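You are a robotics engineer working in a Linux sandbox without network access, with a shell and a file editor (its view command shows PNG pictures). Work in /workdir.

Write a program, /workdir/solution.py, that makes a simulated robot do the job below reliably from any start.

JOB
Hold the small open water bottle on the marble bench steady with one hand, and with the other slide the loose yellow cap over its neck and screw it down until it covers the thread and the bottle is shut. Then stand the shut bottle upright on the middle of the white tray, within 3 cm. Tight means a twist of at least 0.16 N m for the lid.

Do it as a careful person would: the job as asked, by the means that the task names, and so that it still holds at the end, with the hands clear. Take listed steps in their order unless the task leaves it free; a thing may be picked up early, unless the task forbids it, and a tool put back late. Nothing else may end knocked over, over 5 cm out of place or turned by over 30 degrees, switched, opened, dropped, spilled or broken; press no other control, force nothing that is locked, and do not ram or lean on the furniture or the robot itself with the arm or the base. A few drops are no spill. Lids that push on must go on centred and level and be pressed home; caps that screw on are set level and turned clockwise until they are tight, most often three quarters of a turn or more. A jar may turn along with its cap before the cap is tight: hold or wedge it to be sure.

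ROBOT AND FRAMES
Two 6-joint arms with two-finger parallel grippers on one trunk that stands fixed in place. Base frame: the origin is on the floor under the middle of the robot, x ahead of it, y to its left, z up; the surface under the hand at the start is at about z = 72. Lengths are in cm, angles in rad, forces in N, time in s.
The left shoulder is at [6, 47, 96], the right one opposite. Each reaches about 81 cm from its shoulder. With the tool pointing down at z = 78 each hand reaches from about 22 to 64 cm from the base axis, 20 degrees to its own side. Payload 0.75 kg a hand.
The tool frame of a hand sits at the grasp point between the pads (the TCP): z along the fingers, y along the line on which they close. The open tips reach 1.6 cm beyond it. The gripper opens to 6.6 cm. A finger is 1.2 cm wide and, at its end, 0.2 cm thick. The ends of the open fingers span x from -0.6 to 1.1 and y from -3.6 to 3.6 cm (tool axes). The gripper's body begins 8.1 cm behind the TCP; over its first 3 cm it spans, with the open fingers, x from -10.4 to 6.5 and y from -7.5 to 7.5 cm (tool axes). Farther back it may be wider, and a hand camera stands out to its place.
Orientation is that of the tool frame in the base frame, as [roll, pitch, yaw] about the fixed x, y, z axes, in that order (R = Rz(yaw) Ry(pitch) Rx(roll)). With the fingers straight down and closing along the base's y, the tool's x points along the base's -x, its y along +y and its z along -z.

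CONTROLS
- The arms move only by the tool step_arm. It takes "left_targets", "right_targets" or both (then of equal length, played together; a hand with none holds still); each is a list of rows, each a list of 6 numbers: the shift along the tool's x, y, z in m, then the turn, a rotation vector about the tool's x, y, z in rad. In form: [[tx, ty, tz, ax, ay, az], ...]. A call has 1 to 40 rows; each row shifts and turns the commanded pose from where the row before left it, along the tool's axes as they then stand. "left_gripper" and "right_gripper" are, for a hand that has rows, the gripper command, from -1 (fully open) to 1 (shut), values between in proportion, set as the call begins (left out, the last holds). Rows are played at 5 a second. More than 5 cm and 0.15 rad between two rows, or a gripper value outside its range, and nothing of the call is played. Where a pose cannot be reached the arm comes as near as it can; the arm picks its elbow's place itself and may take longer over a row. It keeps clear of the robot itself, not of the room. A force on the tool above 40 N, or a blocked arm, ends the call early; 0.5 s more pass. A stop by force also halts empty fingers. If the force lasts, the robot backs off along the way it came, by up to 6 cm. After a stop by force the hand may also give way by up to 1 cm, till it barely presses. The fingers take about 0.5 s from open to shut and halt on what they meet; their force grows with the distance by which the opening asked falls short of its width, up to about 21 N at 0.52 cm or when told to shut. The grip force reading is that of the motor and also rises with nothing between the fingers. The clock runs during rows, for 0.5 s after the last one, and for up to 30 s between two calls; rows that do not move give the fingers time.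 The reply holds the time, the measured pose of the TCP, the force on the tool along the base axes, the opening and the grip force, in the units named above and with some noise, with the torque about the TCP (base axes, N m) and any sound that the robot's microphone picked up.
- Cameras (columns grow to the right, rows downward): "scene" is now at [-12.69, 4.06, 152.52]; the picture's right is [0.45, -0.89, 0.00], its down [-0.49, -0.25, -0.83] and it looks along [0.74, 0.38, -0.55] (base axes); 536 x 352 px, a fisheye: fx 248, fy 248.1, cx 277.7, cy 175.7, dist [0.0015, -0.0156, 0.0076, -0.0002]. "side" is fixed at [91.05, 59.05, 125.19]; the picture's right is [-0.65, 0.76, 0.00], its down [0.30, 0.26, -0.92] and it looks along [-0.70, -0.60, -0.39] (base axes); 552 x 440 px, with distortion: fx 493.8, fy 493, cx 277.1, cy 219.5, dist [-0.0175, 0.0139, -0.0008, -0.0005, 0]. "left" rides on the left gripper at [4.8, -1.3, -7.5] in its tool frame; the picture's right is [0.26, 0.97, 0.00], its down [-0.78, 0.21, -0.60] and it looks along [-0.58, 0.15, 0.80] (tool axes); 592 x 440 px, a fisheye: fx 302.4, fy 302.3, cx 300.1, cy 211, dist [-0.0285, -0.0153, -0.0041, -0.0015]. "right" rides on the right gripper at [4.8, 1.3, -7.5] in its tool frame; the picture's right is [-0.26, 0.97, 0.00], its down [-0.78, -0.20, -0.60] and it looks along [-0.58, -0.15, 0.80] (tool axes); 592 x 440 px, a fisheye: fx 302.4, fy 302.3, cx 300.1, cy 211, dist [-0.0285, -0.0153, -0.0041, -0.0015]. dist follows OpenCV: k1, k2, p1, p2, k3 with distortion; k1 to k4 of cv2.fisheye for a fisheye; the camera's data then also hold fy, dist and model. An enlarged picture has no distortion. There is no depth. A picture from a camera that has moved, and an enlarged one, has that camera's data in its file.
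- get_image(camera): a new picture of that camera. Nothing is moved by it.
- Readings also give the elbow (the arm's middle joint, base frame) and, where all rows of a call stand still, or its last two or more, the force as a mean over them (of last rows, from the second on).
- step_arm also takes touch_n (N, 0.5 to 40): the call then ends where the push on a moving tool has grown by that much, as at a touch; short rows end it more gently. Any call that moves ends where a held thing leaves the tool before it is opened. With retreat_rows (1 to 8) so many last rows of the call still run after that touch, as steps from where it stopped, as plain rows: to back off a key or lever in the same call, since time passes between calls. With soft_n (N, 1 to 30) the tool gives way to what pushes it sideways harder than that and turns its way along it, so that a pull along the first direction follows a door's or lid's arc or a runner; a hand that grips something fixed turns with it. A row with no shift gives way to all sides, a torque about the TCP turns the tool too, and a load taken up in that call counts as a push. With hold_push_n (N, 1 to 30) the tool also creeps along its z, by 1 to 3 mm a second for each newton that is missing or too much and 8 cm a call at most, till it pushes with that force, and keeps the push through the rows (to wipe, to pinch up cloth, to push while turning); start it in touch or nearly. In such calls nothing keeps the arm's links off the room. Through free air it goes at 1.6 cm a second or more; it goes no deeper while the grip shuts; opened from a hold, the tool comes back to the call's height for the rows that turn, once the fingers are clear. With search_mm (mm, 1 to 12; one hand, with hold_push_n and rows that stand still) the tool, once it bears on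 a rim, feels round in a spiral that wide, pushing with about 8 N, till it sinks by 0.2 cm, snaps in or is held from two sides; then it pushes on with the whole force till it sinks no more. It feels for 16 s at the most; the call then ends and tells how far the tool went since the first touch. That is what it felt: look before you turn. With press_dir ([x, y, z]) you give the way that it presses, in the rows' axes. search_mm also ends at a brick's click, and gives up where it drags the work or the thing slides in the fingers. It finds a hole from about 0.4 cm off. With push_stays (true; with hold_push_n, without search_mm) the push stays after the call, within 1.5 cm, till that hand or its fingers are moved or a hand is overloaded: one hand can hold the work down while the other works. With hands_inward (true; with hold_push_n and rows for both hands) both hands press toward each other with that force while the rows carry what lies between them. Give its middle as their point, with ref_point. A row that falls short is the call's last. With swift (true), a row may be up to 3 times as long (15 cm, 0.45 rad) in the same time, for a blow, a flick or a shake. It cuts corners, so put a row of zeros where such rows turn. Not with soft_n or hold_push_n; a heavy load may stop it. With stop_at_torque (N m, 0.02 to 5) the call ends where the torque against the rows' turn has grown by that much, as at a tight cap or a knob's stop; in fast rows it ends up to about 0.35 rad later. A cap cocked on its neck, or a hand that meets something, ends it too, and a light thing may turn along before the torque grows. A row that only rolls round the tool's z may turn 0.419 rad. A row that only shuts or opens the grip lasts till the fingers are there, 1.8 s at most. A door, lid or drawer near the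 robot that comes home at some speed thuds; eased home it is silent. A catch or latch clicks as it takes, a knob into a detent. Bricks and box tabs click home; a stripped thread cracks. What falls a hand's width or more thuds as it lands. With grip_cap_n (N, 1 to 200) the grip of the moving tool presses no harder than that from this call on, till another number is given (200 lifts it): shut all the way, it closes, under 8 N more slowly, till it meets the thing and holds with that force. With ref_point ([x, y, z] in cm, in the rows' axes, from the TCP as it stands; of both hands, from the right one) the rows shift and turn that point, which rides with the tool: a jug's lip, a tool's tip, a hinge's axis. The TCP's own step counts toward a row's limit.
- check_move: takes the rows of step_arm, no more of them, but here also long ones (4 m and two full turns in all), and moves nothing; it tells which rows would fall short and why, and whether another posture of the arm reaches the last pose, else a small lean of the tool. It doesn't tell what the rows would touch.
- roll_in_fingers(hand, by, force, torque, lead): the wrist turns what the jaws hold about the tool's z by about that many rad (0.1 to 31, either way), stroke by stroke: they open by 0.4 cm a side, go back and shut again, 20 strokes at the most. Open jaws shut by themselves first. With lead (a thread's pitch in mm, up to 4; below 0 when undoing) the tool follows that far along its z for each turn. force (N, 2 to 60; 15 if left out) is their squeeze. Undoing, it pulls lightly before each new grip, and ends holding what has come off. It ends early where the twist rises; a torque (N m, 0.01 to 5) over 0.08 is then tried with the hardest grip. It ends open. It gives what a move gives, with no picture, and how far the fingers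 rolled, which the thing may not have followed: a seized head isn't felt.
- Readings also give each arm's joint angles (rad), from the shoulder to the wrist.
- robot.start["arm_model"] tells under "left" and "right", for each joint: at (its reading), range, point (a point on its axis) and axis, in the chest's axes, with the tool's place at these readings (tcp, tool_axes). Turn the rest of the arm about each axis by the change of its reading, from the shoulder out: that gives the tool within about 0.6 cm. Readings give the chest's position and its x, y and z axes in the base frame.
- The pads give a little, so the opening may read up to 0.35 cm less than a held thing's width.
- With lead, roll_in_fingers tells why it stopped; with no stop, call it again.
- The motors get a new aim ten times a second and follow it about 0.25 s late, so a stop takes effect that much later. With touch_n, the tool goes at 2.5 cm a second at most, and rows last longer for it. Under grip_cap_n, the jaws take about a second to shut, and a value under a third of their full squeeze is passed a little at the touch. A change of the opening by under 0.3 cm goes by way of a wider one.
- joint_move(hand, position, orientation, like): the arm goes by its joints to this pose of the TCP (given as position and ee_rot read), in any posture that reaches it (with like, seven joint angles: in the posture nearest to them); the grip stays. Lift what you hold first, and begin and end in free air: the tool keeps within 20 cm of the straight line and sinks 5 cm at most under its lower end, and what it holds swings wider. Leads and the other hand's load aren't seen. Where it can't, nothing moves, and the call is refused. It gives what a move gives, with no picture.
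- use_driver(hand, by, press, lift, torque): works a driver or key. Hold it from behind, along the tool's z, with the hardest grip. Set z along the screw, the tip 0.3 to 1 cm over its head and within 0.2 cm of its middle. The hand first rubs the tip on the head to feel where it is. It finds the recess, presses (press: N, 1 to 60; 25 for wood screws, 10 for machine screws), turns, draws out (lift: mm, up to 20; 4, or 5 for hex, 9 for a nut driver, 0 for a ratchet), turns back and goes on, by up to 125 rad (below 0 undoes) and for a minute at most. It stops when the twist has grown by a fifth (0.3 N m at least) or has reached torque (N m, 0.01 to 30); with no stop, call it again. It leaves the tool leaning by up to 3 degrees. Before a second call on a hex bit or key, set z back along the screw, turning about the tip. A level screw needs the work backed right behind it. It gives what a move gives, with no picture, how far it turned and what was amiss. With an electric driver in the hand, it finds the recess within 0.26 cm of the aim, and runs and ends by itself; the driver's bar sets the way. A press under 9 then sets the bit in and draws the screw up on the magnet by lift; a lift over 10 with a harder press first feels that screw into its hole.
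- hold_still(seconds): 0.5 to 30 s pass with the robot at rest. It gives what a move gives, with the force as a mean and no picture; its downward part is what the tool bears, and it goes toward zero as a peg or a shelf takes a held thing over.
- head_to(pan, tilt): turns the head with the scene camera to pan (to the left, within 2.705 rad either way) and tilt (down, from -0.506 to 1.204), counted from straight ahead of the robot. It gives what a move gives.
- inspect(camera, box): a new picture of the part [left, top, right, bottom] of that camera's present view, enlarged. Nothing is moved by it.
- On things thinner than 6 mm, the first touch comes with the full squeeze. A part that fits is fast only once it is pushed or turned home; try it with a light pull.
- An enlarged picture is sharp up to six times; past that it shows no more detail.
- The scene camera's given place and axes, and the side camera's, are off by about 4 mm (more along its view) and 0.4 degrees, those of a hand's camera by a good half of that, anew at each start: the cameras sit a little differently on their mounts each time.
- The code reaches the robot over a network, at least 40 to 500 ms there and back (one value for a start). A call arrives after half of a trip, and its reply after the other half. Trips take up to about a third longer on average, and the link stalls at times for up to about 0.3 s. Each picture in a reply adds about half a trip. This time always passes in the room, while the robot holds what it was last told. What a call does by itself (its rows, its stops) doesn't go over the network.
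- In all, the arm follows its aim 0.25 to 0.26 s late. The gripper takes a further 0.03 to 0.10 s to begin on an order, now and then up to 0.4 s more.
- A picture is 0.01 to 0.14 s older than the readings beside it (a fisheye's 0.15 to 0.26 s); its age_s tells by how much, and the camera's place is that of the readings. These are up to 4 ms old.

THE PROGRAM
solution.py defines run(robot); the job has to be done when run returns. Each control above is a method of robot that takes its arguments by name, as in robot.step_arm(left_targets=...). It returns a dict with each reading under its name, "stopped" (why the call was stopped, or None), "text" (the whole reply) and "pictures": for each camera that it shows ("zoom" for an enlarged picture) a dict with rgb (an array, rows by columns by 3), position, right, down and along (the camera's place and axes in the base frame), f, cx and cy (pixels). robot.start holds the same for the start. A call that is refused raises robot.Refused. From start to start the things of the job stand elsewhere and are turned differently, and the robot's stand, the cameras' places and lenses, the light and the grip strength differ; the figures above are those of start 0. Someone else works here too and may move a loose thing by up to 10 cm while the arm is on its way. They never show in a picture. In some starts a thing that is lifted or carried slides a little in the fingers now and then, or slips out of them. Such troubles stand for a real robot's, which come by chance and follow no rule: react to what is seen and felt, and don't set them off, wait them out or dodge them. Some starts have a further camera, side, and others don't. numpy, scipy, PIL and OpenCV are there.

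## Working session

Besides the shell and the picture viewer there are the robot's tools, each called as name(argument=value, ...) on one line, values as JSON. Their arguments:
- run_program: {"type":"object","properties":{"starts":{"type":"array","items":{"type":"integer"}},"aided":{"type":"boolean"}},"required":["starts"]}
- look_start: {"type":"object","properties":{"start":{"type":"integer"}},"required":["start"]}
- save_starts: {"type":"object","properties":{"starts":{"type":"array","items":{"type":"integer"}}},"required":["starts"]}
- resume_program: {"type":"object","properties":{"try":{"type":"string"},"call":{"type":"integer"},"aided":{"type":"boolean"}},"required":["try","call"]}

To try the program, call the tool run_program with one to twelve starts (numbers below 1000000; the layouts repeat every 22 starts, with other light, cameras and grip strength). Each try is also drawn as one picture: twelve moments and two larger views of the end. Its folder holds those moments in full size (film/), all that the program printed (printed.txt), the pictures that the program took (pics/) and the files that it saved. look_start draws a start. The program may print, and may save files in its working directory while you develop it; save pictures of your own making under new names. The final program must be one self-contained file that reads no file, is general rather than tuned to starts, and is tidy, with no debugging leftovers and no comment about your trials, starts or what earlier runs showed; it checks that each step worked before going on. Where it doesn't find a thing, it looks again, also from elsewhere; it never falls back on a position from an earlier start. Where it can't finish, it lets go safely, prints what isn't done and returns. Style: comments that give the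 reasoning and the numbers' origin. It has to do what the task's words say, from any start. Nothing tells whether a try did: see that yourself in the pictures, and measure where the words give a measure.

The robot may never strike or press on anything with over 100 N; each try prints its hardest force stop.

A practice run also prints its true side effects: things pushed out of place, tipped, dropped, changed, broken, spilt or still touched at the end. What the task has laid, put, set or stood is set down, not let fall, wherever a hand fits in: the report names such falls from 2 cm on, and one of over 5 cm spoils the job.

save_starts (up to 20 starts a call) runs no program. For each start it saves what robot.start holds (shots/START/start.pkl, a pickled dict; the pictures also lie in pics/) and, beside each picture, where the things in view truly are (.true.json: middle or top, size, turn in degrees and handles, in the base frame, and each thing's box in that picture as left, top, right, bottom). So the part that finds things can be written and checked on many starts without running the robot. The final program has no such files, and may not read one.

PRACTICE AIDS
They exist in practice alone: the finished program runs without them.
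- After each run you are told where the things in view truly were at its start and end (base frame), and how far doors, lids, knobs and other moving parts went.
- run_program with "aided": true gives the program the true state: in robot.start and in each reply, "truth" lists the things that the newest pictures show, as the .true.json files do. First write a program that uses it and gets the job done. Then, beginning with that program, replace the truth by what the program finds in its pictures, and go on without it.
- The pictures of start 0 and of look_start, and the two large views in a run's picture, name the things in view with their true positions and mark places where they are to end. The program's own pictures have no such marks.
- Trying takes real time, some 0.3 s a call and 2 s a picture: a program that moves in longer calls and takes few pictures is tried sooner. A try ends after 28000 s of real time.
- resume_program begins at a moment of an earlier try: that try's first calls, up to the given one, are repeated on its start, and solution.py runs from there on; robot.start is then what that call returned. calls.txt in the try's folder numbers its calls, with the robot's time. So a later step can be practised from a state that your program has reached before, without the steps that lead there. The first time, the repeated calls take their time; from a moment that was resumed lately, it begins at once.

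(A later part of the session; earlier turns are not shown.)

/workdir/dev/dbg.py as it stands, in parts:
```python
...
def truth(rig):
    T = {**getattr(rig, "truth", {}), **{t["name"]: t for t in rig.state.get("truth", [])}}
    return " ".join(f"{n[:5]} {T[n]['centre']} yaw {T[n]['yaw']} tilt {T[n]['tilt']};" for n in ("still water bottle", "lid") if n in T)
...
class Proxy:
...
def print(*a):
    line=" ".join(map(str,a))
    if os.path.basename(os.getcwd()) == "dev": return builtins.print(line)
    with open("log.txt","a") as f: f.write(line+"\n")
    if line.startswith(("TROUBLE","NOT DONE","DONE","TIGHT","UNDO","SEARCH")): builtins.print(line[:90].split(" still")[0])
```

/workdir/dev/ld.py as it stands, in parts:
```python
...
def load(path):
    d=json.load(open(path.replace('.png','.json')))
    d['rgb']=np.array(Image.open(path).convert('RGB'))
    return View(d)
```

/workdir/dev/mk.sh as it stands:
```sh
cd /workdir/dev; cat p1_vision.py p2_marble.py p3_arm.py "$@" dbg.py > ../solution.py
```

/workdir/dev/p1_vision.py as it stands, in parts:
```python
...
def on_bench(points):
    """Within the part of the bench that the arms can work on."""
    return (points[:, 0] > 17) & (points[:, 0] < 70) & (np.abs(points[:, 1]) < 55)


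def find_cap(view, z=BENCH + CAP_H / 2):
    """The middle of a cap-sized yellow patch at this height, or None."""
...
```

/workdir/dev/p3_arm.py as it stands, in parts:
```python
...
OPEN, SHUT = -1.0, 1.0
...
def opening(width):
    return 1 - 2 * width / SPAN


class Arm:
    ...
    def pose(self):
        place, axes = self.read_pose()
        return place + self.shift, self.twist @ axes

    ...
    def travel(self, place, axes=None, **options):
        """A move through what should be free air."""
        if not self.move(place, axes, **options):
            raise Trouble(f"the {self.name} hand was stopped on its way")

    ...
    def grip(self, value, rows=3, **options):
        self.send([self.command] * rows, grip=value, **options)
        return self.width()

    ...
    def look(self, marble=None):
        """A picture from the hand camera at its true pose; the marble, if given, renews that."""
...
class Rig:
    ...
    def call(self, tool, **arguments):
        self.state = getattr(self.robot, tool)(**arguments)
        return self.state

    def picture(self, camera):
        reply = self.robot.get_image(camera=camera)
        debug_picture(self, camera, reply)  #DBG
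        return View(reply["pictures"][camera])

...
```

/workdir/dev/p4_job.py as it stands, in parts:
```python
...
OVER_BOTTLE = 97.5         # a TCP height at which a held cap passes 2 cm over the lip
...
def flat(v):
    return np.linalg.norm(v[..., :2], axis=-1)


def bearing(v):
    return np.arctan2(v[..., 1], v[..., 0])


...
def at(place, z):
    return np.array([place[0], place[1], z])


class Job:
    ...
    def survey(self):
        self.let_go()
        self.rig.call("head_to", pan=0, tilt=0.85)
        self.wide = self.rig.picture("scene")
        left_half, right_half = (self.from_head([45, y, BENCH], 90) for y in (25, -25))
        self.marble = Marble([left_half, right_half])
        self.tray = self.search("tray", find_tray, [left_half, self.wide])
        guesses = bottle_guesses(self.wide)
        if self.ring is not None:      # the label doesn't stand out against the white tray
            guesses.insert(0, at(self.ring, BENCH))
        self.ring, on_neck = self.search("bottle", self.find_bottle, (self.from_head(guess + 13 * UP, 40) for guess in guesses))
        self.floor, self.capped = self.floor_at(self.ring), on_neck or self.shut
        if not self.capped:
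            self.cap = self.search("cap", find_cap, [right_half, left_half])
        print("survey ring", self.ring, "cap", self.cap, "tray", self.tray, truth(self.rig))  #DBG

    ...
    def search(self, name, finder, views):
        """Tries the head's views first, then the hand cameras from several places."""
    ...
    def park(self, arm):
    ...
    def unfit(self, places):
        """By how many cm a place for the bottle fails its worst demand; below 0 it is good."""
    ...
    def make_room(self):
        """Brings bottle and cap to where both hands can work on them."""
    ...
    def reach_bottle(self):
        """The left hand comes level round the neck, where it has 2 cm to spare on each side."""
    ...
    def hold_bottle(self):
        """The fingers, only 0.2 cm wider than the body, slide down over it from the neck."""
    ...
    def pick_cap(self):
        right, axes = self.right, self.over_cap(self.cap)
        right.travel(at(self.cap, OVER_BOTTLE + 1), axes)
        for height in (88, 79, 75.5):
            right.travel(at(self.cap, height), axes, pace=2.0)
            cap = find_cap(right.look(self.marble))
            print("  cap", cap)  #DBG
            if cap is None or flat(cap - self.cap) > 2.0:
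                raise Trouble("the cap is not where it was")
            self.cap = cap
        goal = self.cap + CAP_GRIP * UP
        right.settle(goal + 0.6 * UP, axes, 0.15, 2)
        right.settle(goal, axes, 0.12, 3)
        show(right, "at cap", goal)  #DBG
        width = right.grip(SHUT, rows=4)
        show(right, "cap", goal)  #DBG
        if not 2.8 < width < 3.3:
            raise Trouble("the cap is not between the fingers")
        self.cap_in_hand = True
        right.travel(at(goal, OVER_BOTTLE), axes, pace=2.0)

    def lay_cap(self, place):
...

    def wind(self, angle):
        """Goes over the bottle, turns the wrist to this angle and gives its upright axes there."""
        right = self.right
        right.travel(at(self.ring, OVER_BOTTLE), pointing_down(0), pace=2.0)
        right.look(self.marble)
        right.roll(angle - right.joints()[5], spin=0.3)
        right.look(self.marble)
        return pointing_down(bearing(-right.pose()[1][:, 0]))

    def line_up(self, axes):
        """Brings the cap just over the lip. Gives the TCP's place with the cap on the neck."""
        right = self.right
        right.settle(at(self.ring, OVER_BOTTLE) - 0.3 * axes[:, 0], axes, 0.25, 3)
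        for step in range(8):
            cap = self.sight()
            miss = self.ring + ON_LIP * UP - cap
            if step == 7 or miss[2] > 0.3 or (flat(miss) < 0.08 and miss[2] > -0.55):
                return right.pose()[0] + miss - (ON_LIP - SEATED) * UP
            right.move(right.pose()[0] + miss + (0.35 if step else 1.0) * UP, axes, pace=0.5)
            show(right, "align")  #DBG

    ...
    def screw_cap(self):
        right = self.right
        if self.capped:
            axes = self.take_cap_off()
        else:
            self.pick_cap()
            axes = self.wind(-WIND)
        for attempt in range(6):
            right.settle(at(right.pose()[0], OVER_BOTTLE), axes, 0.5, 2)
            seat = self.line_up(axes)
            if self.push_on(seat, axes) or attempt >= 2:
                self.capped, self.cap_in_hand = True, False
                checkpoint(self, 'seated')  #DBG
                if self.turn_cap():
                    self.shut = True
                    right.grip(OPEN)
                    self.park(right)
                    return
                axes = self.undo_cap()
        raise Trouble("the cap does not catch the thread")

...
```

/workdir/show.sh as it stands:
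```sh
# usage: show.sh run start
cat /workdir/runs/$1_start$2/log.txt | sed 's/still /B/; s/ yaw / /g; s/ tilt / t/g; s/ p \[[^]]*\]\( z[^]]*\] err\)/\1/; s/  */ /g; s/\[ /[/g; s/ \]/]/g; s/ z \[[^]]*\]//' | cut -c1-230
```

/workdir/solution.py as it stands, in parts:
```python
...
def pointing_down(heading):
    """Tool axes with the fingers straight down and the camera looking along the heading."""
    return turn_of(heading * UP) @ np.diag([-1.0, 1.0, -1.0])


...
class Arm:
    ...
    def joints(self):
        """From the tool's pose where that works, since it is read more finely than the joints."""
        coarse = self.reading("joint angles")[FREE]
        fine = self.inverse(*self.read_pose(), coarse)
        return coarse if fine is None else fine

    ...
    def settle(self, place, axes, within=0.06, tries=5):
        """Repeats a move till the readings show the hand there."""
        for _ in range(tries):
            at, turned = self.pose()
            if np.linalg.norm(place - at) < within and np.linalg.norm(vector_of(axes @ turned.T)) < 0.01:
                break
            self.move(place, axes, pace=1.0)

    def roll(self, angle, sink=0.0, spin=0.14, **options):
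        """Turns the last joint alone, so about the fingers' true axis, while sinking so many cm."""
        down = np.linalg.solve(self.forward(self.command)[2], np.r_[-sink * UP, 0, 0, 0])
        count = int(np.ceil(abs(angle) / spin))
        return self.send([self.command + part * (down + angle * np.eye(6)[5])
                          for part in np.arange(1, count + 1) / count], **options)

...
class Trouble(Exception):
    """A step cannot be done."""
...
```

```bash
cd /workdir; sh show.sh 029 29 | grep -v "look " | sed -n 14,30p; grep -n "" runs/029_start29/calls.txt | sed -n 38,60p | cut -c1-220; sh show.sh 029 32 | grep -v "look " | grep -B8 -A3 TROUBLE
```

```text
[32.2] held left err [-0.02 0.03 0.08] F [-6.2 9.1 8.1] T [0.31 0.34 0.05] w 5.85 28.5 B[41.1, -9.4, 82.7] -122.0 t0; lid [39.0, -25.0, 72.6] -90.0 t0;
 check [40.18 -8.76 91.85] B[41.1, -9.4, 82.7] -122.0 t0; lid [39.0, -25.0, 72.6] -90.0 t0;
 cap [38.12 -24.48 72.65]
 cap [38.12 -24.46 72.65]
 cap [38.13 -24.47 72.65]
[45.6] at cap right err [0. -0.05 -0.05] F [-6.6 -5.3 5.9] T [-0.13 0.35 -0.04] w 6.6 0.1 B[41.1, -9.4, 82.7] -122.0 t0; lid [39.0, -25.0, 72.6] -90.0 t0;
[47.6] cap right err [0.05 0.03 -0.07] F [-5.5 -3.5 5.2] T [0.01 -0.09 0.08] w 3.04 28.8 B[41.1, -9.4, 82.7] -122.0 t0; lid [39.0, -25.0, 72.7] -90.0 t0;
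 >> stopped in row 7 (right hand): the held thing left the tool; the commanded pose is now the measured one ["right joints allow a turn about the tool's z of: [3.491, -2.443]", 'heard: thud', 'stopped in row 7 (right hand): the he
 from [0.83 0.58 1. -0.01 1.56 0.81] cmds [0.83 0.6 0.98 -0.01 1.58 0.51] [0.83 0.6 0.98 -0.01 1.58 0.22] [0.83 0.6 0.98 -0.01 1.58 -2.7] now [0.83 0.59 0.99 -0.01 1.57 -0.5]
TROUBLE: the cap has slipped from the fingers B[41.2, -9.5, 82.6] -122.0 t0; lid [22.9, -25.2, 73.7] 161.0 t167;
 swing left asked [0.4 -0.61 2.01 -0.07 1.72 0.35] got [0.41 -0.6 0. 2.02 -0.07 1.72 0.35] place [22.6 41.3 109.11] [22.91 41.13 108.86]
SEARCH cap right 30 -25 None
SEARCH cap left 30 20 None
SEARCH cap right 28 -5 None
SEARCH cap right 44 -25 None
SEARCH cap left 44 25 None
TROUBLE: the cap is not to be seen B[41.2, -9.5, 82.6] -122.0 t0; lid [22.9, -25.2, 73.7] 161.0 t167;
38:38 44.6 s step_arm
39:39 45.6 s step_arm
40:40 47.6 s step_arm
41:41 50.9 s step_arm
42:42 53.3 s step_arm
43:43 53.4 s get_image
44:44 55.9 s step_arm
45:45 55.9 s get_image
46:46 57.4 s step_arm
47:47 58.4 s step_arm
48:48 59.4 s step_arm
49:49 62.1 s step_arm
50:50 63.5 s step_arm
51:51 65.3 s step_arm
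52:52 69.3 s step_arm
53:53 71.9 s step_arm
54:54 75.2 s joint_move
55:55 76.3 s head_to
56:56 76.4 s get_image
57:57 76.5 s inspect
58:58 76.7 s inspect
59:59 77.2 s inspect
60:60 79.7 s step_arm
 check [49.02 -3.92 91.85] B[47.7, -4.2, 82.6] 54.0 t0; lid [39.0, -20.0, 72.6] -90.0 t0;
 ring by hand [48.98 -3.75 91.85] 0.9666666666666667
 ring by hand [49.03 -3.71 91.84] 0.9833333333333333
[23.1] neck right err [-0.07 -0. -0.17] F [13.8 15.6 -0.1] T [-0.01 -0.07 -0.02] w 2.45 32.7 B[47.7, -4.3, 82.7] 54.0 t0; lid [39.0, -20.0, 72.6] -90.0 t0;
 ring by hand [49.05 -3.82 91.83] 0.6666666666666666
[25.2] carry sunk -0.01 right err [-0.21 -0.23 -1.09] F [10.2 9.1 -9.3] T [-0.24 0.26 -0.01] w 2.45 33.3 B[47.5, -4.6, 83.1] 54.0 t0; lid [39.0, -20.0, 72.6] -90.0 t0;
[27.1] carry sunk 0.02 right err [0.02 -0.04 -0.17] F [0.9 0.6 -13.2] T [0.05 -0.06 -0.04] w 2.45 32.9 B[47.8, -4.2, 83.9] 54.0 t1; lid [39.0, -20.0, 72.6] -90.0 t0;
[29.4] carry sunk 0.08 right err [0.05 0.09 0.26] F [17.8 17.6 -5.4] T [-0.29 0.34 -0.03] w 2.45 33.0 B[45.4, -4.4, 84.3] 55.0 t1; lid [39.0, -20.0, 72.6] -90.0 t0;
TROUBLE: the bottle has slipped from the fingers B[44.9, -4.3, 82.6] 56.0 t0; lid [39.0, -20.0, 72.6] -90.0 t0;
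survey ring [46.04 -4. 91.85] cap [40.1 -19.74 72.65] tray (array([41.5, 34.5, 73.9]), np.float64(0.3141592653589793)) B[44.9, -4.3, 82.6] 56.0 t0; lid [39.0, -20.0, 72.6] -90.0 t0;
spot [36. -6. 91.85] -1.6964568164778484
 check [46.12 -3.99 91.85] B[44.9, -4.3, 82.6] 56.0 t0; lid [39.0, -20.0, 72.6] -90.0 t0;
```

View /workdir/runs/029_start29/film.png

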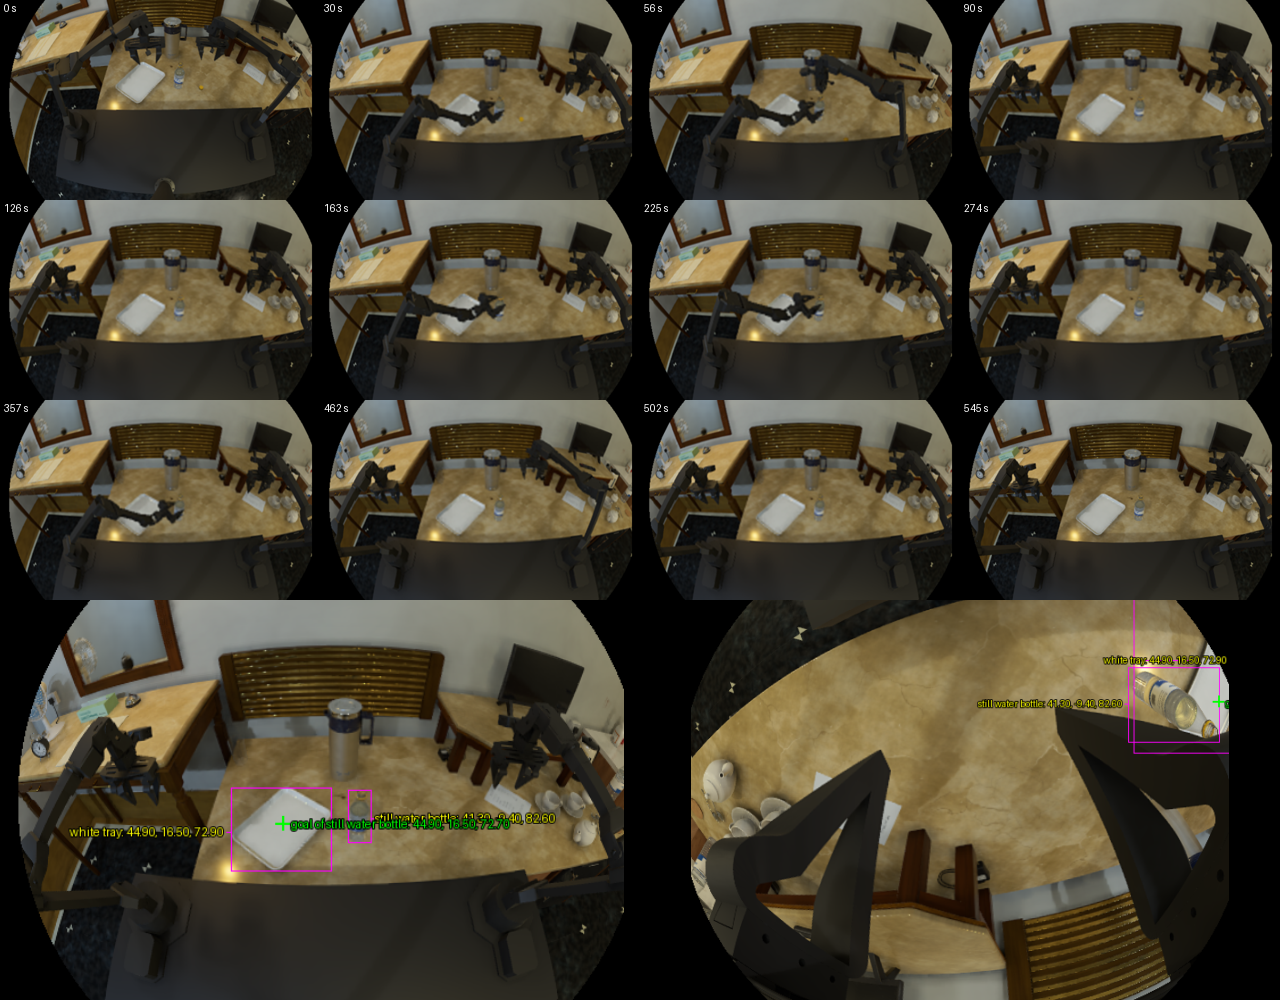

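```bash
cd /workdir/dev; cat > e14.py <<'EOF'


def run(robot):
    job = Job(Proxy(robot, robot.start))
    job.survey()
    if job.unfit(job.ring) > 1.0:
        job.make_room(); job.survey()
    job.reach_bottle(); job.hold_bottle()
    rng = np.random.default_rng(int(abs(job.ring[0]) * 1000))
    right = job.right
    for k in range(3):
        job.pick_cap()
        mode = rng.integers(3)
        if mode == 0:
            right.travel(at(job.cap, rng.uniform(82, 97)))
        elif mode == 1:
            f = rng.uniform(0.3, 1)
            right.travel(at(job.cap + f * (job.ring - job.cap), OVER_BOTTLE))
        else:
            right.travel(at(job.ring, OVER_BOTTLE)); right.travel(at(job.ring + rng.normal(0, 0.3, 3), 96.5))
        p = right.pose()[0]
        right.grip(opening(3.3), rows=10)
        job.cap_in_hand = False
        right.grip(OPEN)
        job.park(right)
        job.rig.call("hold_still", seconds=3)
        right.look(job.marble); job.rig.picture("scene")
        builtins.print("DROP", mode, p, truth(job.rig))
        lid = job.rig.truth["lid"]
        if lid["tilt"] > 10 or lid["centre"][2] > 73 or lid["centre"][0] < 28 or flat(np.array(lid["centre"]) - job.ring) < 12:
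            break
        job.cap = find_cap(right.look(job.marble))
        if job.cap is None: break
EOF
sh mk.sh p4_job.py e14.py
```

```text
(no output)
```

run_program(starts=[3,5,7,9,25,27,29,31,47,49,51,53], aided=true)

```text
start 3: the program ran to its end; ended at 100 s after 66 calls; force stops 0; side effects: water bottle is still touched; water bottle/cap was dropped, not set down; picture: runs/030_start3/film.png
truly, at the start (base frame, cm): still water bottle middle [33.4, -5.2, 82.6], turned 165.0 degrees; white tray middle [37.4, 16.8, 72.9], turned 11.0 degrees; lid middle [39.0, -20.0, 72.6], turned -90.0 degrees
truly, at the end (base frame, cm): still water bottle middle [33.5, -5.3, 82.6], turned 165.0 degrees; white tray middle [37.4, 16.8, 72.9], turned 11.0 degrees; steel flask middle [72.6, -2.4, 86.6], turned -87.0 degrees; flask lid middle [72.5, -0.9, 101.2], turned -87.0 degrees; lid middle [51.4, -47.1, 72.6], turned 75.0 degrees
DROP 1 [35.61 -9.42 97.47] still [33.5, -5.3, 82.7] yaw 165.0 tilt 0; lid [50.4, -37.6, 72.6] yaw -88.0 tilt 0;
DROP 0 [ 51.01 -37.47  95.14] still [33.5, -5.3, 82.6] yaw 165.0 tilt 0; lid [51.4, -47.1, 72.6] yaw 75.0 tilt 180;

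start 5: the program ran to its end; ended at 87 s after 48 calls; force stops 0; side effects: water bottle is still touched; picture: runs/030_start5/film.png
truly, at the start (base frame, cm): still water bottle middle [31.8, -5.5, 82.6], turned -34.0 degrees; white tray middle [40.3, 22.3, 72.9], turned 30.0 degrees; lid middle [39.0, -20.0, 72.6], turned -90.0 degrees; flask lid middle [72.5, -0.9, 101.2], turned -87.0 degrees; steel flask middle [72.6, -2.4, 86.6], turned -87.0 degrees
truly, at the end (base frame, cm): still water bottle middle [31.9, -5.6, 82.7], turned -34.0 degrees; white tray middle [40.3, 22.3, 72.9], turned 30.0 degrees; lid middle [47.7, -9.5, 72.6], turned 28.0 degrees; steel flask middle [72.6, -2.4, 86.6], turned -87.0 degrees; flask lid middle [72.5, -0.9, 101.2], turned -87.0 degrees
DROP 1 [32.05 -6.46 97.61] still [31.9, -5.6, 82.7] yaw -34.0 tilt 0; lid [47.7, -9.5, 72.6] yaw 28.0 tilt 180;

start 7: the program ran to its end; ended at 80 s after 51 calls; force stops 0; side effects: water bottle is still touched; picture: runs/030_start7/film.png
truly, at the start (base frame, cm): still water bottle middle [41.1, -9.4, 82.6], turned -122.0 degrees; white tray middle [44.9, 16.5, 72.9], turned -127.0 degrees; lid middle [39.0, -25.0, 72.6], turned -90.0 degrees
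truly, at the end (base frame, cm): still water bottle middle [41.3, -9.4, 82.7], turned -122.0 degrees; white tray middle [44.9, 16.5, 72.9], turned -127.0 degrees; lid middle [65.0, -9.2, 72.6], turned 176.0 degrees; steel flask middle [72.6, -7.5, 86.6], turned -87.0 degrees; flask lid middle [72.5, -5.9, 101.2], turned -87.0 degrees
truly, parts that move: left low cupboard door turns from 0 (shut) to 108 (open) degrees: 0 at the start, 0 to 0 on the way, 0 at the end
DROP 2 [42.99 -8.72 96.53] still [41.3, -9.4, 82.7] yaw -122.0 tilt 1; lid [65.0, -9.2, 72.6] yaw 176.0 tilt 0;

start 9: the program ran to its end; ended at 76 s after 51 calls; force stops 0; side effects: water bottle/cap on the floor; water bottle is still touched; picture: runs/030_start9/film.png
truly, at the start (base frame, cm): still water bottle middle [41.4, -7.4, 82.6], turned 119.0 degrees; white tray middle [39.8, 16.4, 72.9], turned 98.0 degrees; lid middle [39.0, -25.0, 72.6], turned -90.0 degrees; flask lid middle [72.5, -5.9, 101.2], turned -87.0 degrees; steel flask middle [72.6, -7.5, 86.6], turned -87.0 degrees
truly, at the end (base frame, cm): still water bottle middle [41.5, -7.5, 82.7], turned 119.0 degrees; white tray middle [39.8, 16.4, 72.9], turned 98.0 degrees; steel flask middle [72.6, -7.5, 86.6], turned -87.0 degrees; flask lid middle [72.5, -5.9, 101.2], turned -87.0 degrees
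DROP 2 [41.82 -7.88 96.31] still [41.5, -7.5, 82.7] yaw 119.0 tilt 0; lid [39.0, -25.0, 72.6] yaw -90.0 tilt 0;

start 25: the program ran to its end; ended at 73 s after 48 calls; force stops 0; side effects: water bottle is still touched; picture: runs/030_start25/film.png
truly, at the start (base frame, cm): still water bottle middle [33.4, -5.2, 82.6], turned 165.0 degrees; white tray middle [37.4, 16.8, 72.9], turned 11.0 degrees; lid middle [39.0, -20.0, 72.6], turned -90.0 degrees; flask lid middle [72.5, -0.9, 101.2], turned -87.0 degrees
truly, at the end (base frame, cm): still water bottle middle [33.5, -5.1, 82.6], turned 168.0 degrees; white tray middle [37.4, 16.8, 72.9], turned 11.0 degrees; lid middle [38.3, -6.2, 72.6], turned 119.0 degrees; steel flask middle [72.6, -2.4, 86.6], turned -87.0 degrees; flask lid middle [72.5, -0.9, 101.2], turned -87.0 degrees
DROP 2 [33.18 -5.22 96.25] still [33.5, -5.1, 82.6] yaw 168.0 tilt 0; lid [38.3, -6.2, 72.6] yaw 119.0 tilt 180;

start 27: the program ran to its end; ended at 108 s after 68 calls; force stops 0; side effects: water bottle is still touched; water bottle/cap was dropped, not set down; picture: runs/030_start27/film.png
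truly, at the start (base frame, cm): still water bottle middle [31.8, -5.5, 82.6], turned -34.0 degrees; white tray middle [40.3, 22.3, 72.9], turned 30.0 degrees; lid middle [39.0, -20.0, 72.6], turned -90.0 degrees; flask lid middle [72.5, -0.9, 101.2], turned -87.0 degrees
truly, at the end (base frame, cm): still water bottle middle [31.9, -5.6, 82.7], turned -34.0 degrees; white tray middle [40.3, 22.3, 72.9], turned 30.0 degrees; lid middle [34.5, -10.2, 72.6], turned -90.0 degrees; steel flask middle [72.6, -2.4, 86.6], turned -87.0 degrees; flask lid middle [72.5, -0.9, 101.2], turned -87.0 degrees
DROP 0 [ 38.72 -19.69  92.11] still [31.9, -5.6, 82.7] yaw -34.0 tilt 0; lid [39.2, -20.0, 72.6] yaw -90.0 tilt 0;
DROP 1 [34.12 -9.78 97.55] still [31.9, -5.6, 82.7] yaw -34.0 tilt 0; lid [34.5, -10.2, 72.6] yaw -90.0 tilt 0;

start 29: the program ran to its end; ended at 68 s after 50 calls; force stops 0; side effects: water bottle is still touched; picture: runs/030_start29/film.png
truly, at the start (base frame, cm): still water bottle middle [41.1, -9.4, 82.6], turned -122.0 degrees; white tray middle [44.9, 16.5, 72.9], turned -127.0 degrees; lid middle [39.0, -25.0, 72.6], turned -90.0 degrees; flask lid middle [72.5, -5.9, 101.2], turned -87.0 degrees; steel flask middle [72.6, -7.4, 86.6], turned -87.0 degrees
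truly, at the end (base frame, cm): still water bottle middle [41.1, -9.6, 82.7], turned -122.0 degrees; white tray middle [44.9, 16.5, 72.9], turned -127.0 degrees; lid middle [41.0, -10.0, 93.4], turned -75.0 degrees; steel flask middle [72.6, -7.4, 86.6], turned -87.0 degrees; flask lid middle [72.5, -5.9, 101.2], turned -87.0 degrees
DROP 2 [40.12 -9.16 96.44] still [41.1, -9.6, 82.7] yaw -122.0 tilt 0; lid [41.0, -10.0, 93.4] yaw -75.0 tilt 28;

start 31: the program ran to its end; ended at 99 s after 70 calls; force stops 0; side effects: water bottle is still touched; water bottle/cap was dropped, not set down; picture: runs/030_start31/film.png
truly, at the start (base frame, cm): still water bottle middle [41.4, -7.4, 82.6], turned 119.0 degrees; white tray middle [39.8, 16.4, 72.9], turned 98.0 degrees; lid middle [39.0, -25.0, 72.6], turned -90.0 degrees; flask lid middle [72.5, -5.9, 101.2], turned -87.0 degrees
truly, at the end (base frame, cm): still water bottle middle [41.4, -7.6, 82.7], turned 119.0 degrees; white tray middle [39.8, 16.4, 72.9], turned 98.0 degrees; lid middle [40.6, -17.2, 72.6], turned -93.0 degrees; steel flask middle [72.6, -7.5, 86.6], turned -87.0 degrees; flask lid middle [72.5, -5.9, 101.2], turned -87.0 degrees
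DROP 0 [ 39.23 -25.05  88.44] still [41.4, -7.6, 82.7] yaw 119.0 tilt 0; lid [39.0, -25.0, 72.6] yaw -91.0 tilt 0;
DROP 1 [ 40.56 -17.15  97.51] still [41.4, -7.6, 82.7] yaw 119.0 tilt 0; lid [40.6, -17.2, 72.6] yaw -93.0 tilt 0;

start 47: the program ran to its end; ended at 75 s after 52 calls; force stops 0; side effects: water bottle is still touched; picture: runs/030_start47/film.png
truly, at the start (base frame, cm): still water bottle middle [33.4, -5.2, 82.6], turned 165.0 degrees; white tray middle [37.4, 16.8, 72.9], turned 11.0 degrees; lid middle [39.0, -20.0, 72.6], turned -90.0 degrees
truly, at the end (base frame, cm): still water bottle middle [33.5, -5.2, 82.6], turned 167.0 degrees; white tray middle [37.4, 16.8, 72.9], turned 11.0 degrees; steel flask middle [72.6, -2.4, 86.6], turned -87.0 degrees; flask lid middle [72.5, -0.9, 101.2], turned -87.0 degrees; lid middle [64.2, -36.0, 73.6], turned -83.0 degrees
DROP 2 [33.54 -5.06 96.55] still [33.5, -5.2, 82.6] yaw 167.0 tilt 0; lid [64.2, -36.0, 73.6] yaw -83.0 tilt 90;

start 49: the program ran to its end; ended at 103 s after 70 calls; force stops 0; side effects: water bottle is still touched; water bottle/cap was dropped, not set down; picture: runs/030_start49/film.png
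truly, at the start (base frame, cm): still water bottle middle [31.8, -5.5, 82.6], turned -34.0 degrees; white tray middle [40.3, 22.3, 72.9], turned 30.0 degrees; lid middle [39.0, -20.0, 72.6], turned -90.0 degrees; flask lid middle [72.5, -0.9, 101.2], turned -87.0 degrees; steel flask middle [72.6, -2.4, 86.6], turned -87.0 degrees
truly, at the end (base frame, cm): still water bottle middle [31.8, -5.6, 82.7], turned -34.0 degrees; white tray middle [40.3, 22.3, 72.9], turned 30.0 degrees; steel flask middle [72.6, -2.4, 86.6], turned -87.0 degrees; flask lid middle [72.5, -0.9, 101.2], turned -87.0 degrees
DROP 0 [ 38.84 -19.45  93.41] still [31.8, -5.5, 82.7] yaw -34.0 tilt 0; lid [39.1, -20.1, 72.6] yaw -90.0 tilt 0;
DROP 1 [33.54 -8.44 97.56] still [31.8, -5.6, 82.7] yaw -34.0 tilt 0; lid [39.1, -20.1, 72.6] yaw -90.0 tilt 0;

start 51: the program ran to its end; ended at 70 s after 48 calls; force stops 0; side effects: water bottle is still touched; picture: runs/030_start51/film.png
truly, at the start (base frame, cm): still water bottle middle [41.1, -9.4, 82.6], turned -122.0 degrees; white tray middle [44.9, 16.5, 72.9], turned -127.0 degrees; lid middle [39.0, -25.0, 72.6], turned -90.0 degrees; flask lid middle [72.5, -5.9, 101.2], turned -87.0 degrees
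truly, at the end (base frame, cm): still water bottle middle [41.1, -9.5, 82.7], turned -122.0 degrees; white tray middle [44.9, 16.5, 72.9], turned -127.0 degrees; lid middle [40.6, -15.1, 72.6], turned -83.0 degrees; steel flask middle [72.6, -7.5, 86.6], turned -87.0 degrees; flask lid middle [72.5, -5.9, 101.2], turned -87.0 degrees
DROP 1 [ 41.14 -11.13  97.25] still [41.1, -9.5, 82.7] yaw -122.0 tilt 0; lid [40.6, -15.1, 72.6] yaw -83.0 tilt 0;

start 53: the program ran to its end; ended at 99 s after 72 calls; force stops 0; side effects: water bottle is still touched; water bottle/cap was dropped, not set down; picture: runs/030_start53/film.png
truly, at the start (base frame, cm): still water bottle middle [41.4, -7.4, 82.6], turned 119.0 degrees; white tray middle [39.8, 16.4, 72.9], turned 98.0 degrees; lid middle [39.0, -25.0, 72.6], turned -90.0 degrees; flask lid middle [72.5, -5.9, 101.2], turned -87.0 degrees; steel flask middle [72.6, -7.5, 86.6], turned -87.0 degrees
truly, at the end (base frame, cm): still water bottle middle [41.5, -7.5, 82.7], turned 119.0 degrees; white tray middle [39.8, 16.4, 72.9], turned 98.0 degrees; lid middle [39.9, -12.0, 72.8], turned 78.0 degrees; steel flask middle [72.6, -7.5, 86.6], turned -87.0 degrees; flask lid middle [72.5, -5.9, 101.2], turned -87.0 degrees
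DROP 0 [ 38.64 -24.94  96.73] still [41.5, -7.5, 82.7] yaw 119.0 tilt 0; lid [39.1, -25.2, 72.6] yaw -91.0 tilt 0;
DROP 0 [ 38.74 -25.25  90.31] still [41.5, -7.5, 82.7] yaw 119.0 tilt 0; lid [39.9, -12.0, 72.8] yaw 78.0 tilt 173;
```

```bash
cd /workdir/dev; python3 - <<'EOF'
s=open('p4_job.py').read()
a=s.index('    def wind(self, angle):'); b=s.index('        for step in range(8):')
s=s[:a]+'''    def wind(self, angle):
        """Turns the wrist, then goes over the bottle with its last joint at this angle.
        Gives the hand's axes there."""
        right = self.right
        if not right.roll(angle - right.joints()[5], spin=0.3):
            raise Trouble("the wrist was stopped")
        axes = pointing_down(bearing(self.ring - right.shoulder) - angle)
        right.travel(at(self.ring, OVER_BOTTLE) - 0.3 * axes[:, 0], axes)
        right.look(self.marble)
        print("  wound", right.joints())  #DBG
        return pointing_down(bearing(-right.pose()[1][:, 0]))

    def line_up(self, axes):
        """Brings the cap just over the lip. Gives the TCP's place with the cap on the neck."""
        right = self.right
        right.settle(at(self.ring, OVER_BOTTLE) - 0.3 * axes[:, 0], axes, 0.8, 3)
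'''+s[b:]
s=s.replace('''            right.settle(at(right.pose()[0], OVER_BOTTLE), axes, 0.5, 2)
''','')
s=s.replace('''        right.travel(at(goal, OVER_BOTTLE), axes, pace=2.0)
''','''        right.travel(at(goal, OVER_BOTTLE), axes, pace=3.0)
''')
s=s.replace('''            self.cap = self.search("cap", find_cap, [right_half, left_half])''','''            self.cap = self.search("cap", find_cap, [right_half, left_half])''')
open('p4_job.py','w').write(s)
s=open('p1_vision.py').read()
s=s.replace("(points[:, 0] < 70) & (np.abs(points[:, 1]) < 55)","(points[:, 0] < 70) & (points[:, 1] > -55) & (points[:, 1] < 42)")
open('p1_vision.py','w').write(s)
EOF
sh mk.sh p4_job.py; python3 -c "import ast;ast.parse(open('/workdir/solution.py').read())"; python3 - <<'EOF'
import pickle,numpy as np
s=pickle.load(open('/workdir/shots/0/start.pkl','rb'))
m=s['arm_model']['right'];print(np.array(m['range']),np.array(m['point']),np.array(m['axis']),m['at'],sep='\n')
EOF
```

```text
[[-3.05433  3.05433]
 [-1.81514  1.22173]
 [ 0.       0.     ]
 [ 0.03491  3.10669]
 [-3.05433  3.05433]
 [-1.8326   2.19911]
 [-3.05433  3.05433]]
[[  6.   -47.    -4.81]
 [  6.   -47.     0.  ]
 [  6.   -47.     0.  ]
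 [ 13.19 -42.2   29.34]
 [ 29.79 -31.13  30.66]
 [ 38.09 -25.59  31.33]
 [ 38.   -25.65  20.85]]
[[ 0.000e+00  0.000e+00  1.000e+00]
 [-5.550e-01  8.319e-01  0.000e+00]
 [ 0.000e+00  0.000e+00  0.000e+00]
 [-5.550e-01  8.319e-01  0.000e+00]
 [ 8.300e-01  5.538e-01  6.620e-02]
 [-5.550e-01  8.319e-01 -2.000e-04]
 [-8.500e-03 -5.900e-03 -9.999e-01]]
[0.58835, 0.09058, 0.0, 1.41407, -0.00017, 1.64742, 0.58486]
```

run_program(starts=[37,38,39,40,41,42,43,44,45,46,47,48], aided=true)

```text
start 37: the program ran to its end; ended at 283 s after 211 calls; force stops 0; side effects: none; picture: runs/031_start37/film.png
truly, at the start (base frame, cm): still water bottle middle [40.4, -8.8, 82.6], turned -38.0 degrees; white tray middle [42.2, 18.0, 72.9], turned -24.0 degrees; lid middle [39.0, -20.0, 72.6], turned -90.0 degrees; flask lid middle [72.5, -0.9, 101.2], turned -87.0 degrees; steel flask middle [72.6, -2.4, 86.6], turned -87.0 degrees
truly, at the end (base frame, cm): still water bottle middle [41.9, 16.7, 83.0], turned -11.0 degrees; white tray middle [42.2, 18.0, 72.9], turned -24.0 degrees; lid middle [41.9, 16.7, 93.4], turned -156.0 degrees
UNDO -5.802203407386351
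TROUBLE: the rows must be a list of 1 to 40 entries
UNDO -5.451890585414143
TIGHT after 4.7 twist 0.23
DONE

start 38: the program ran to its end; ended at 226 s after 175 calls; force stops 0; side effects: none; picture: runs/031_start38/film.png
truly, at the start (base frame, cm): still water bottle middle [35.2, -12.2, 82.6], turned 30.0 degrees; white tray middle [41.9, 13.0, 72.9], turned 72.0 degrees; lid middle [39.0, -20.0, 72.6], turned -90.0 degrees; flask lid middle [72.5, -0.9, 101.2], turned -87.0 degrees; steel flask middle [72.6, -2.4, 86.6], turned -87.0 degrees
truly, at the end (base frame, cm): still water bottle middle [41.4, 12.8, 83.0], turned 74.0 degrees; white tray middle [41.9, 13.0, 72.9], turned 72.0 degrees; lid middle [41.4, 12.8, 93.4], turned -132.0 degrees
TIGHT after 4.62 twist 0.30000000000000004
DONE

start 39: the program ran to its end; ended at 300 s after 171 calls; force stops 0; side effects: none; picture: runs/031_start39/film.png
truly, at the start (base frame, cm): still water bottle middle [51.8, -14.9, 82.6], turned -43.0 degrees; white tray middle [46.7, 12.7, 72.9], turned 66.0 degrees; lid middle [44.0, -25.0, 72.6], turned -90.0 degrees
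truly, at the end (base frame, cm): still water bottle middle [45.8, 13.8, 83.0], turned 0.0 degrees; white tray middle [46.7, 12.7, 72.9], turned 66.0 degrees; lid middle [45.8, 13.8, 93.4], turned -149.0 degrees
truly, parts that move: top chest drawer slides from 0 (shut) to 343 (open) mm: 0 at the start, 0 to 0 on the way, 0 at the end; left low cupboard door turns from 0 (shut) to 108 (open) degrees: 0 at the start, 0 to 0 on the way, 0 at the end
TROUBLE: the bottle has slipped from the fingers
TIGHT after 4.71 twist 0.25
DONE

start 40: the program ran to its end; ended at 175 s after 141 calls; force stops 0; side effects: none; picture: runs/031_start40/film.png
truly, at the start (base frame, cm): still water bottle middle [26.4, -16.4, 82.6], turned -117.0 degrees; white tray middle [34.1, 8.4, 72.9], turned 165.0 degrees; lid middle [39.0, -20.0, 72.6], turned -90.0 degrees; flask lid middle [72.5, -0.9, 101.2], turned -87.0 degrees
truly, at the end (base frame, cm): still water bottle middle [34.3, 8.3, 83.0], turned -94.0 degrees; white tray middle [34.1, 8.4, 72.9], turned 165.0 degrees; lid middle [34.3, 8.3, 93.4], turned -165.0 degrees
truly, parts that move: left low cupboard door turns from 0 (shut) to 108 (open) degrees: 0 at the start, 0 to 0 on the way, 0 at the end
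SEARCH cap right 30 -25 [ 38.58 -20.32  72.65]
TIGHT after 4.63 twist 0.26
DONE

start 41: the program ran to its end; ended at 361 s after 256 calls; force stops 0; side effects: none; picture: runs/031_start41/film.png
truly, at the start (base frame, cm): still water bottle middle [49.7, -10.1, 82.6], turned -68.0 degrees; white tray middle [35.5, 23.2, 72.9], turned 60.0 degrees; flask lid middle [72.5, -5.9, 101.2], turned -87.0 degrees; lid middle [39.0, -25.0, 72.6], turned -90.0 degrees
truly, at the end (base frame, cm): still water bottle middle [35.1, 23.1, 83.0], turned -68.0 degrees; white tray middle [35.5, 23.2, 72.9], turned 60.0 degrees; lid middle [35.1, 23.1, 93.4], turned -152.0 degrees
TROUBLE: the cap has slid in the fingers
TROUBLE: the cap has slid in the fingers
TIGHT after 4.69 twist 0.25
DONE

start 42: the program ran to its end; ended at 186 s after 138 calls; force stops 0; side effects: none; picture: runs/031_start42/film.png
truly, at the start (base frame, cm): still water bottle middle [32.1, -10.4, 82.6], turned -167.0 degrees; white tray middle [40.7, 28.4, 72.9], turned 5.0 degrees; lid middle [39.0, -15.0, 72.6], turned -90.0 degrees; flask lid middle [72.5, 4.1, 101.2], turned -87.0 degrees; steel flask middle [72.6, 2.5, 86.6], turned -87.0 degrees
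truly, at the end (base frame, cm): still water bottle middle [39.8, 29.0, 83.0], turned -124.0 degrees; white tray middle [40.7, 28.4, 72.9], turned 5.0 degrees; lid middle [39.8, 29.0, 93.4], turned -143.0 degrees
SEARCH cap right 30 -25 [ 38.99 -14.78  72.65]
TIGHT after 4.7 twist 0.29000000000000004
DONE

start 43: the program ran to its end; ended at 191 s after 134 calls; force stops 0; side effects: none; picture: runs/031_start43/film.png
truly, at the start (base frame, cm): still water bottle middle [39.2, -9.1, 82.6], turned -125.0 degrees; white tray middle [34.1, 17.5, 72.9], turned 155.0 degrees; lid middle [39.0, -20.0, 72.6], turned -90.0 degrees; flask lid middle [72.5, -0.9, 101.2], turned -87.0 degrees
truly, at the end (base frame, cm): still water bottle middle [34.7, 17.2, 83.0], turned -122.0 degrees; white tray middle [34.1, 17.5, 72.9], turned 155.0 degrees; lid middle [34.7, 17.2, 93.4], turned -165.0 degrees
TIGHT after 4.68 twist 0.33
DONE

start 44: the program ran to its end; ended at 483 s after 292 calls; force stops 0; side effects: none; picture: runs/031_start44/film.png
truly, at the start (base frame, cm): still water bottle middle [36.8, -11.2, 82.6], turned 81.0 degrees; white tray middle [41.6, 23.5, 72.9], turned 94.0 degrees; lid middle [39.0, -20.0, 72.6], turned -90.0 degrees; flask lid middle [72.5, -0.9, 101.2], turned -87.0 degrees
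truly, at the end (base frame, cm): still water bottle middle [41.6, 24.3, 83.0], turned 144.0 degrees; white tray middle [41.6, 23.5, 72.9], turned 94.0 degrees; lid middle [41.6, 24.3, 93.4], turned -98.0 degrees
TROUBLE: the cap has slid in the fingers
SEARCH cap right 30 -25 [38.42 -9.92 72.65]
TIGHT after 4.69 twist 0.3
DONE

start 45: the program ran to its end; ended at 183 s after 138 calls; force stops 0; side effects: none; picture: runs/031_start45/film.png
truly, at the start (base frame, cm): still water bottle middle [52.4, -7.5, 82.6], turned -152.0 degrees; white tray middle [47.2, 25.3, 72.9], turned 90.0 degrees; lid middle [39.0, -20.0, 72.6], turned -90.0 degrees
truly, at the end (base frame, cm): still water bottle middle [47.1, 25.6, 83.0], turned -109.0 degrees; white tray middle [47.2, 25.3, 72.9], turned 90.0 degrees; lid middle [47.1, 25.6, 93.4], turned -134.0 degrees
truly, parts that move: left low cupboard door turns from 0 (shut) to 108 (open) degrees: 0 at the start, 0 to 0 on the way, 0 at the end
TIGHT after 4.76 twist 0.24
DONE

start 46: the program ran to its end; ended at 201 s after 144 calls; force stops 0; side effects: none; picture: runs/031_start46/film.png
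truly, at the start (base frame, cm): still water bottle middle [54.1, -11.1, 82.6], turned 97.0 degrees; white tray middle [37.4, 21.8, 72.9], turned -122.0 degrees; lid middle [39.0, -20.0, 72.6], turned -90.0 degrees; flask lid middle [72.5, -0.9, 101.2], turned -87.0 degrees; steel flask middle [72.6, -2.4, 86.6], turned -87.0 degrees
truly, at the end (base frame, cm): still water bottle middle [38.2, 21.7, 83.0], turned 121.0 degrees; white tray middle [37.4, 21.8, 72.9], turned -122.0 degrees; lid middle [38.2, 21.7, 93.4], turned -168.0 degrees
TIGHT after 5.0 twist 0.6000000000000001
DONE

start 47: the program ran to its end; ended at 145 s after 111 calls; force stops 0; side effects: none; picture: runs/031_start47/film.png
truly, at the start (base frame, cm): still water bottle middle [33.4, -5.2, 82.6], turned 165.0 degrees; white tray middle [37.4, 16.8, 72.9], turned 11.0 degrees; lid middle [39.0, -20.0, 72.6], turned -90.0 degrees
truly, at the end (base frame, cm): still water bottle middle [37.7, 17.3, 83.0], turned 179.0 degrees; white tray middle [37.4, 16.8, 72.9], turned 11.0 degrees; lid middle [37.7, 17.3, 93.4], turned -154.0 degrees
TIGHT after 4.69 twist 0.27
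DONE

start 48: the program ran to its end; ended at 328 s after 238 calls; force stops 0; side effects: none; picture: runs/031_start48/film.png
truly, at the start (base frame, cm): still water bottle middle [39.9, -3.2, 82.6], turned 169.0 degrees; white tray middle [43.1, 24.1, 72.9], turned -140.0 degrees; lid middle [39.0, -20.0, 72.6], turned -90.0 degrees; flask lid middle [72.5, -0.9, 101.2], turned -87.0 degrees; steel flask middle [72.6, -2.5, 86.6], turned -87.0 degrees
truly, at the end (base frame, cm): still water bottle middle [42.9, 23.4, 83.0], turned -167.0 degrees; white tray middle [43.1, 24.1, 72.9], turned -140.0 degrees; lid middle [42.9, 23.4, 93.4], turned -134.0 degrees
TROUBLE: the bottle has slipped from the fingers
TROUBLE: the bottle has slipped from the fingers
TROUBLE: the cap has slid in the fingers
TIGHT after 4.74 twist 0.63
DONE
```

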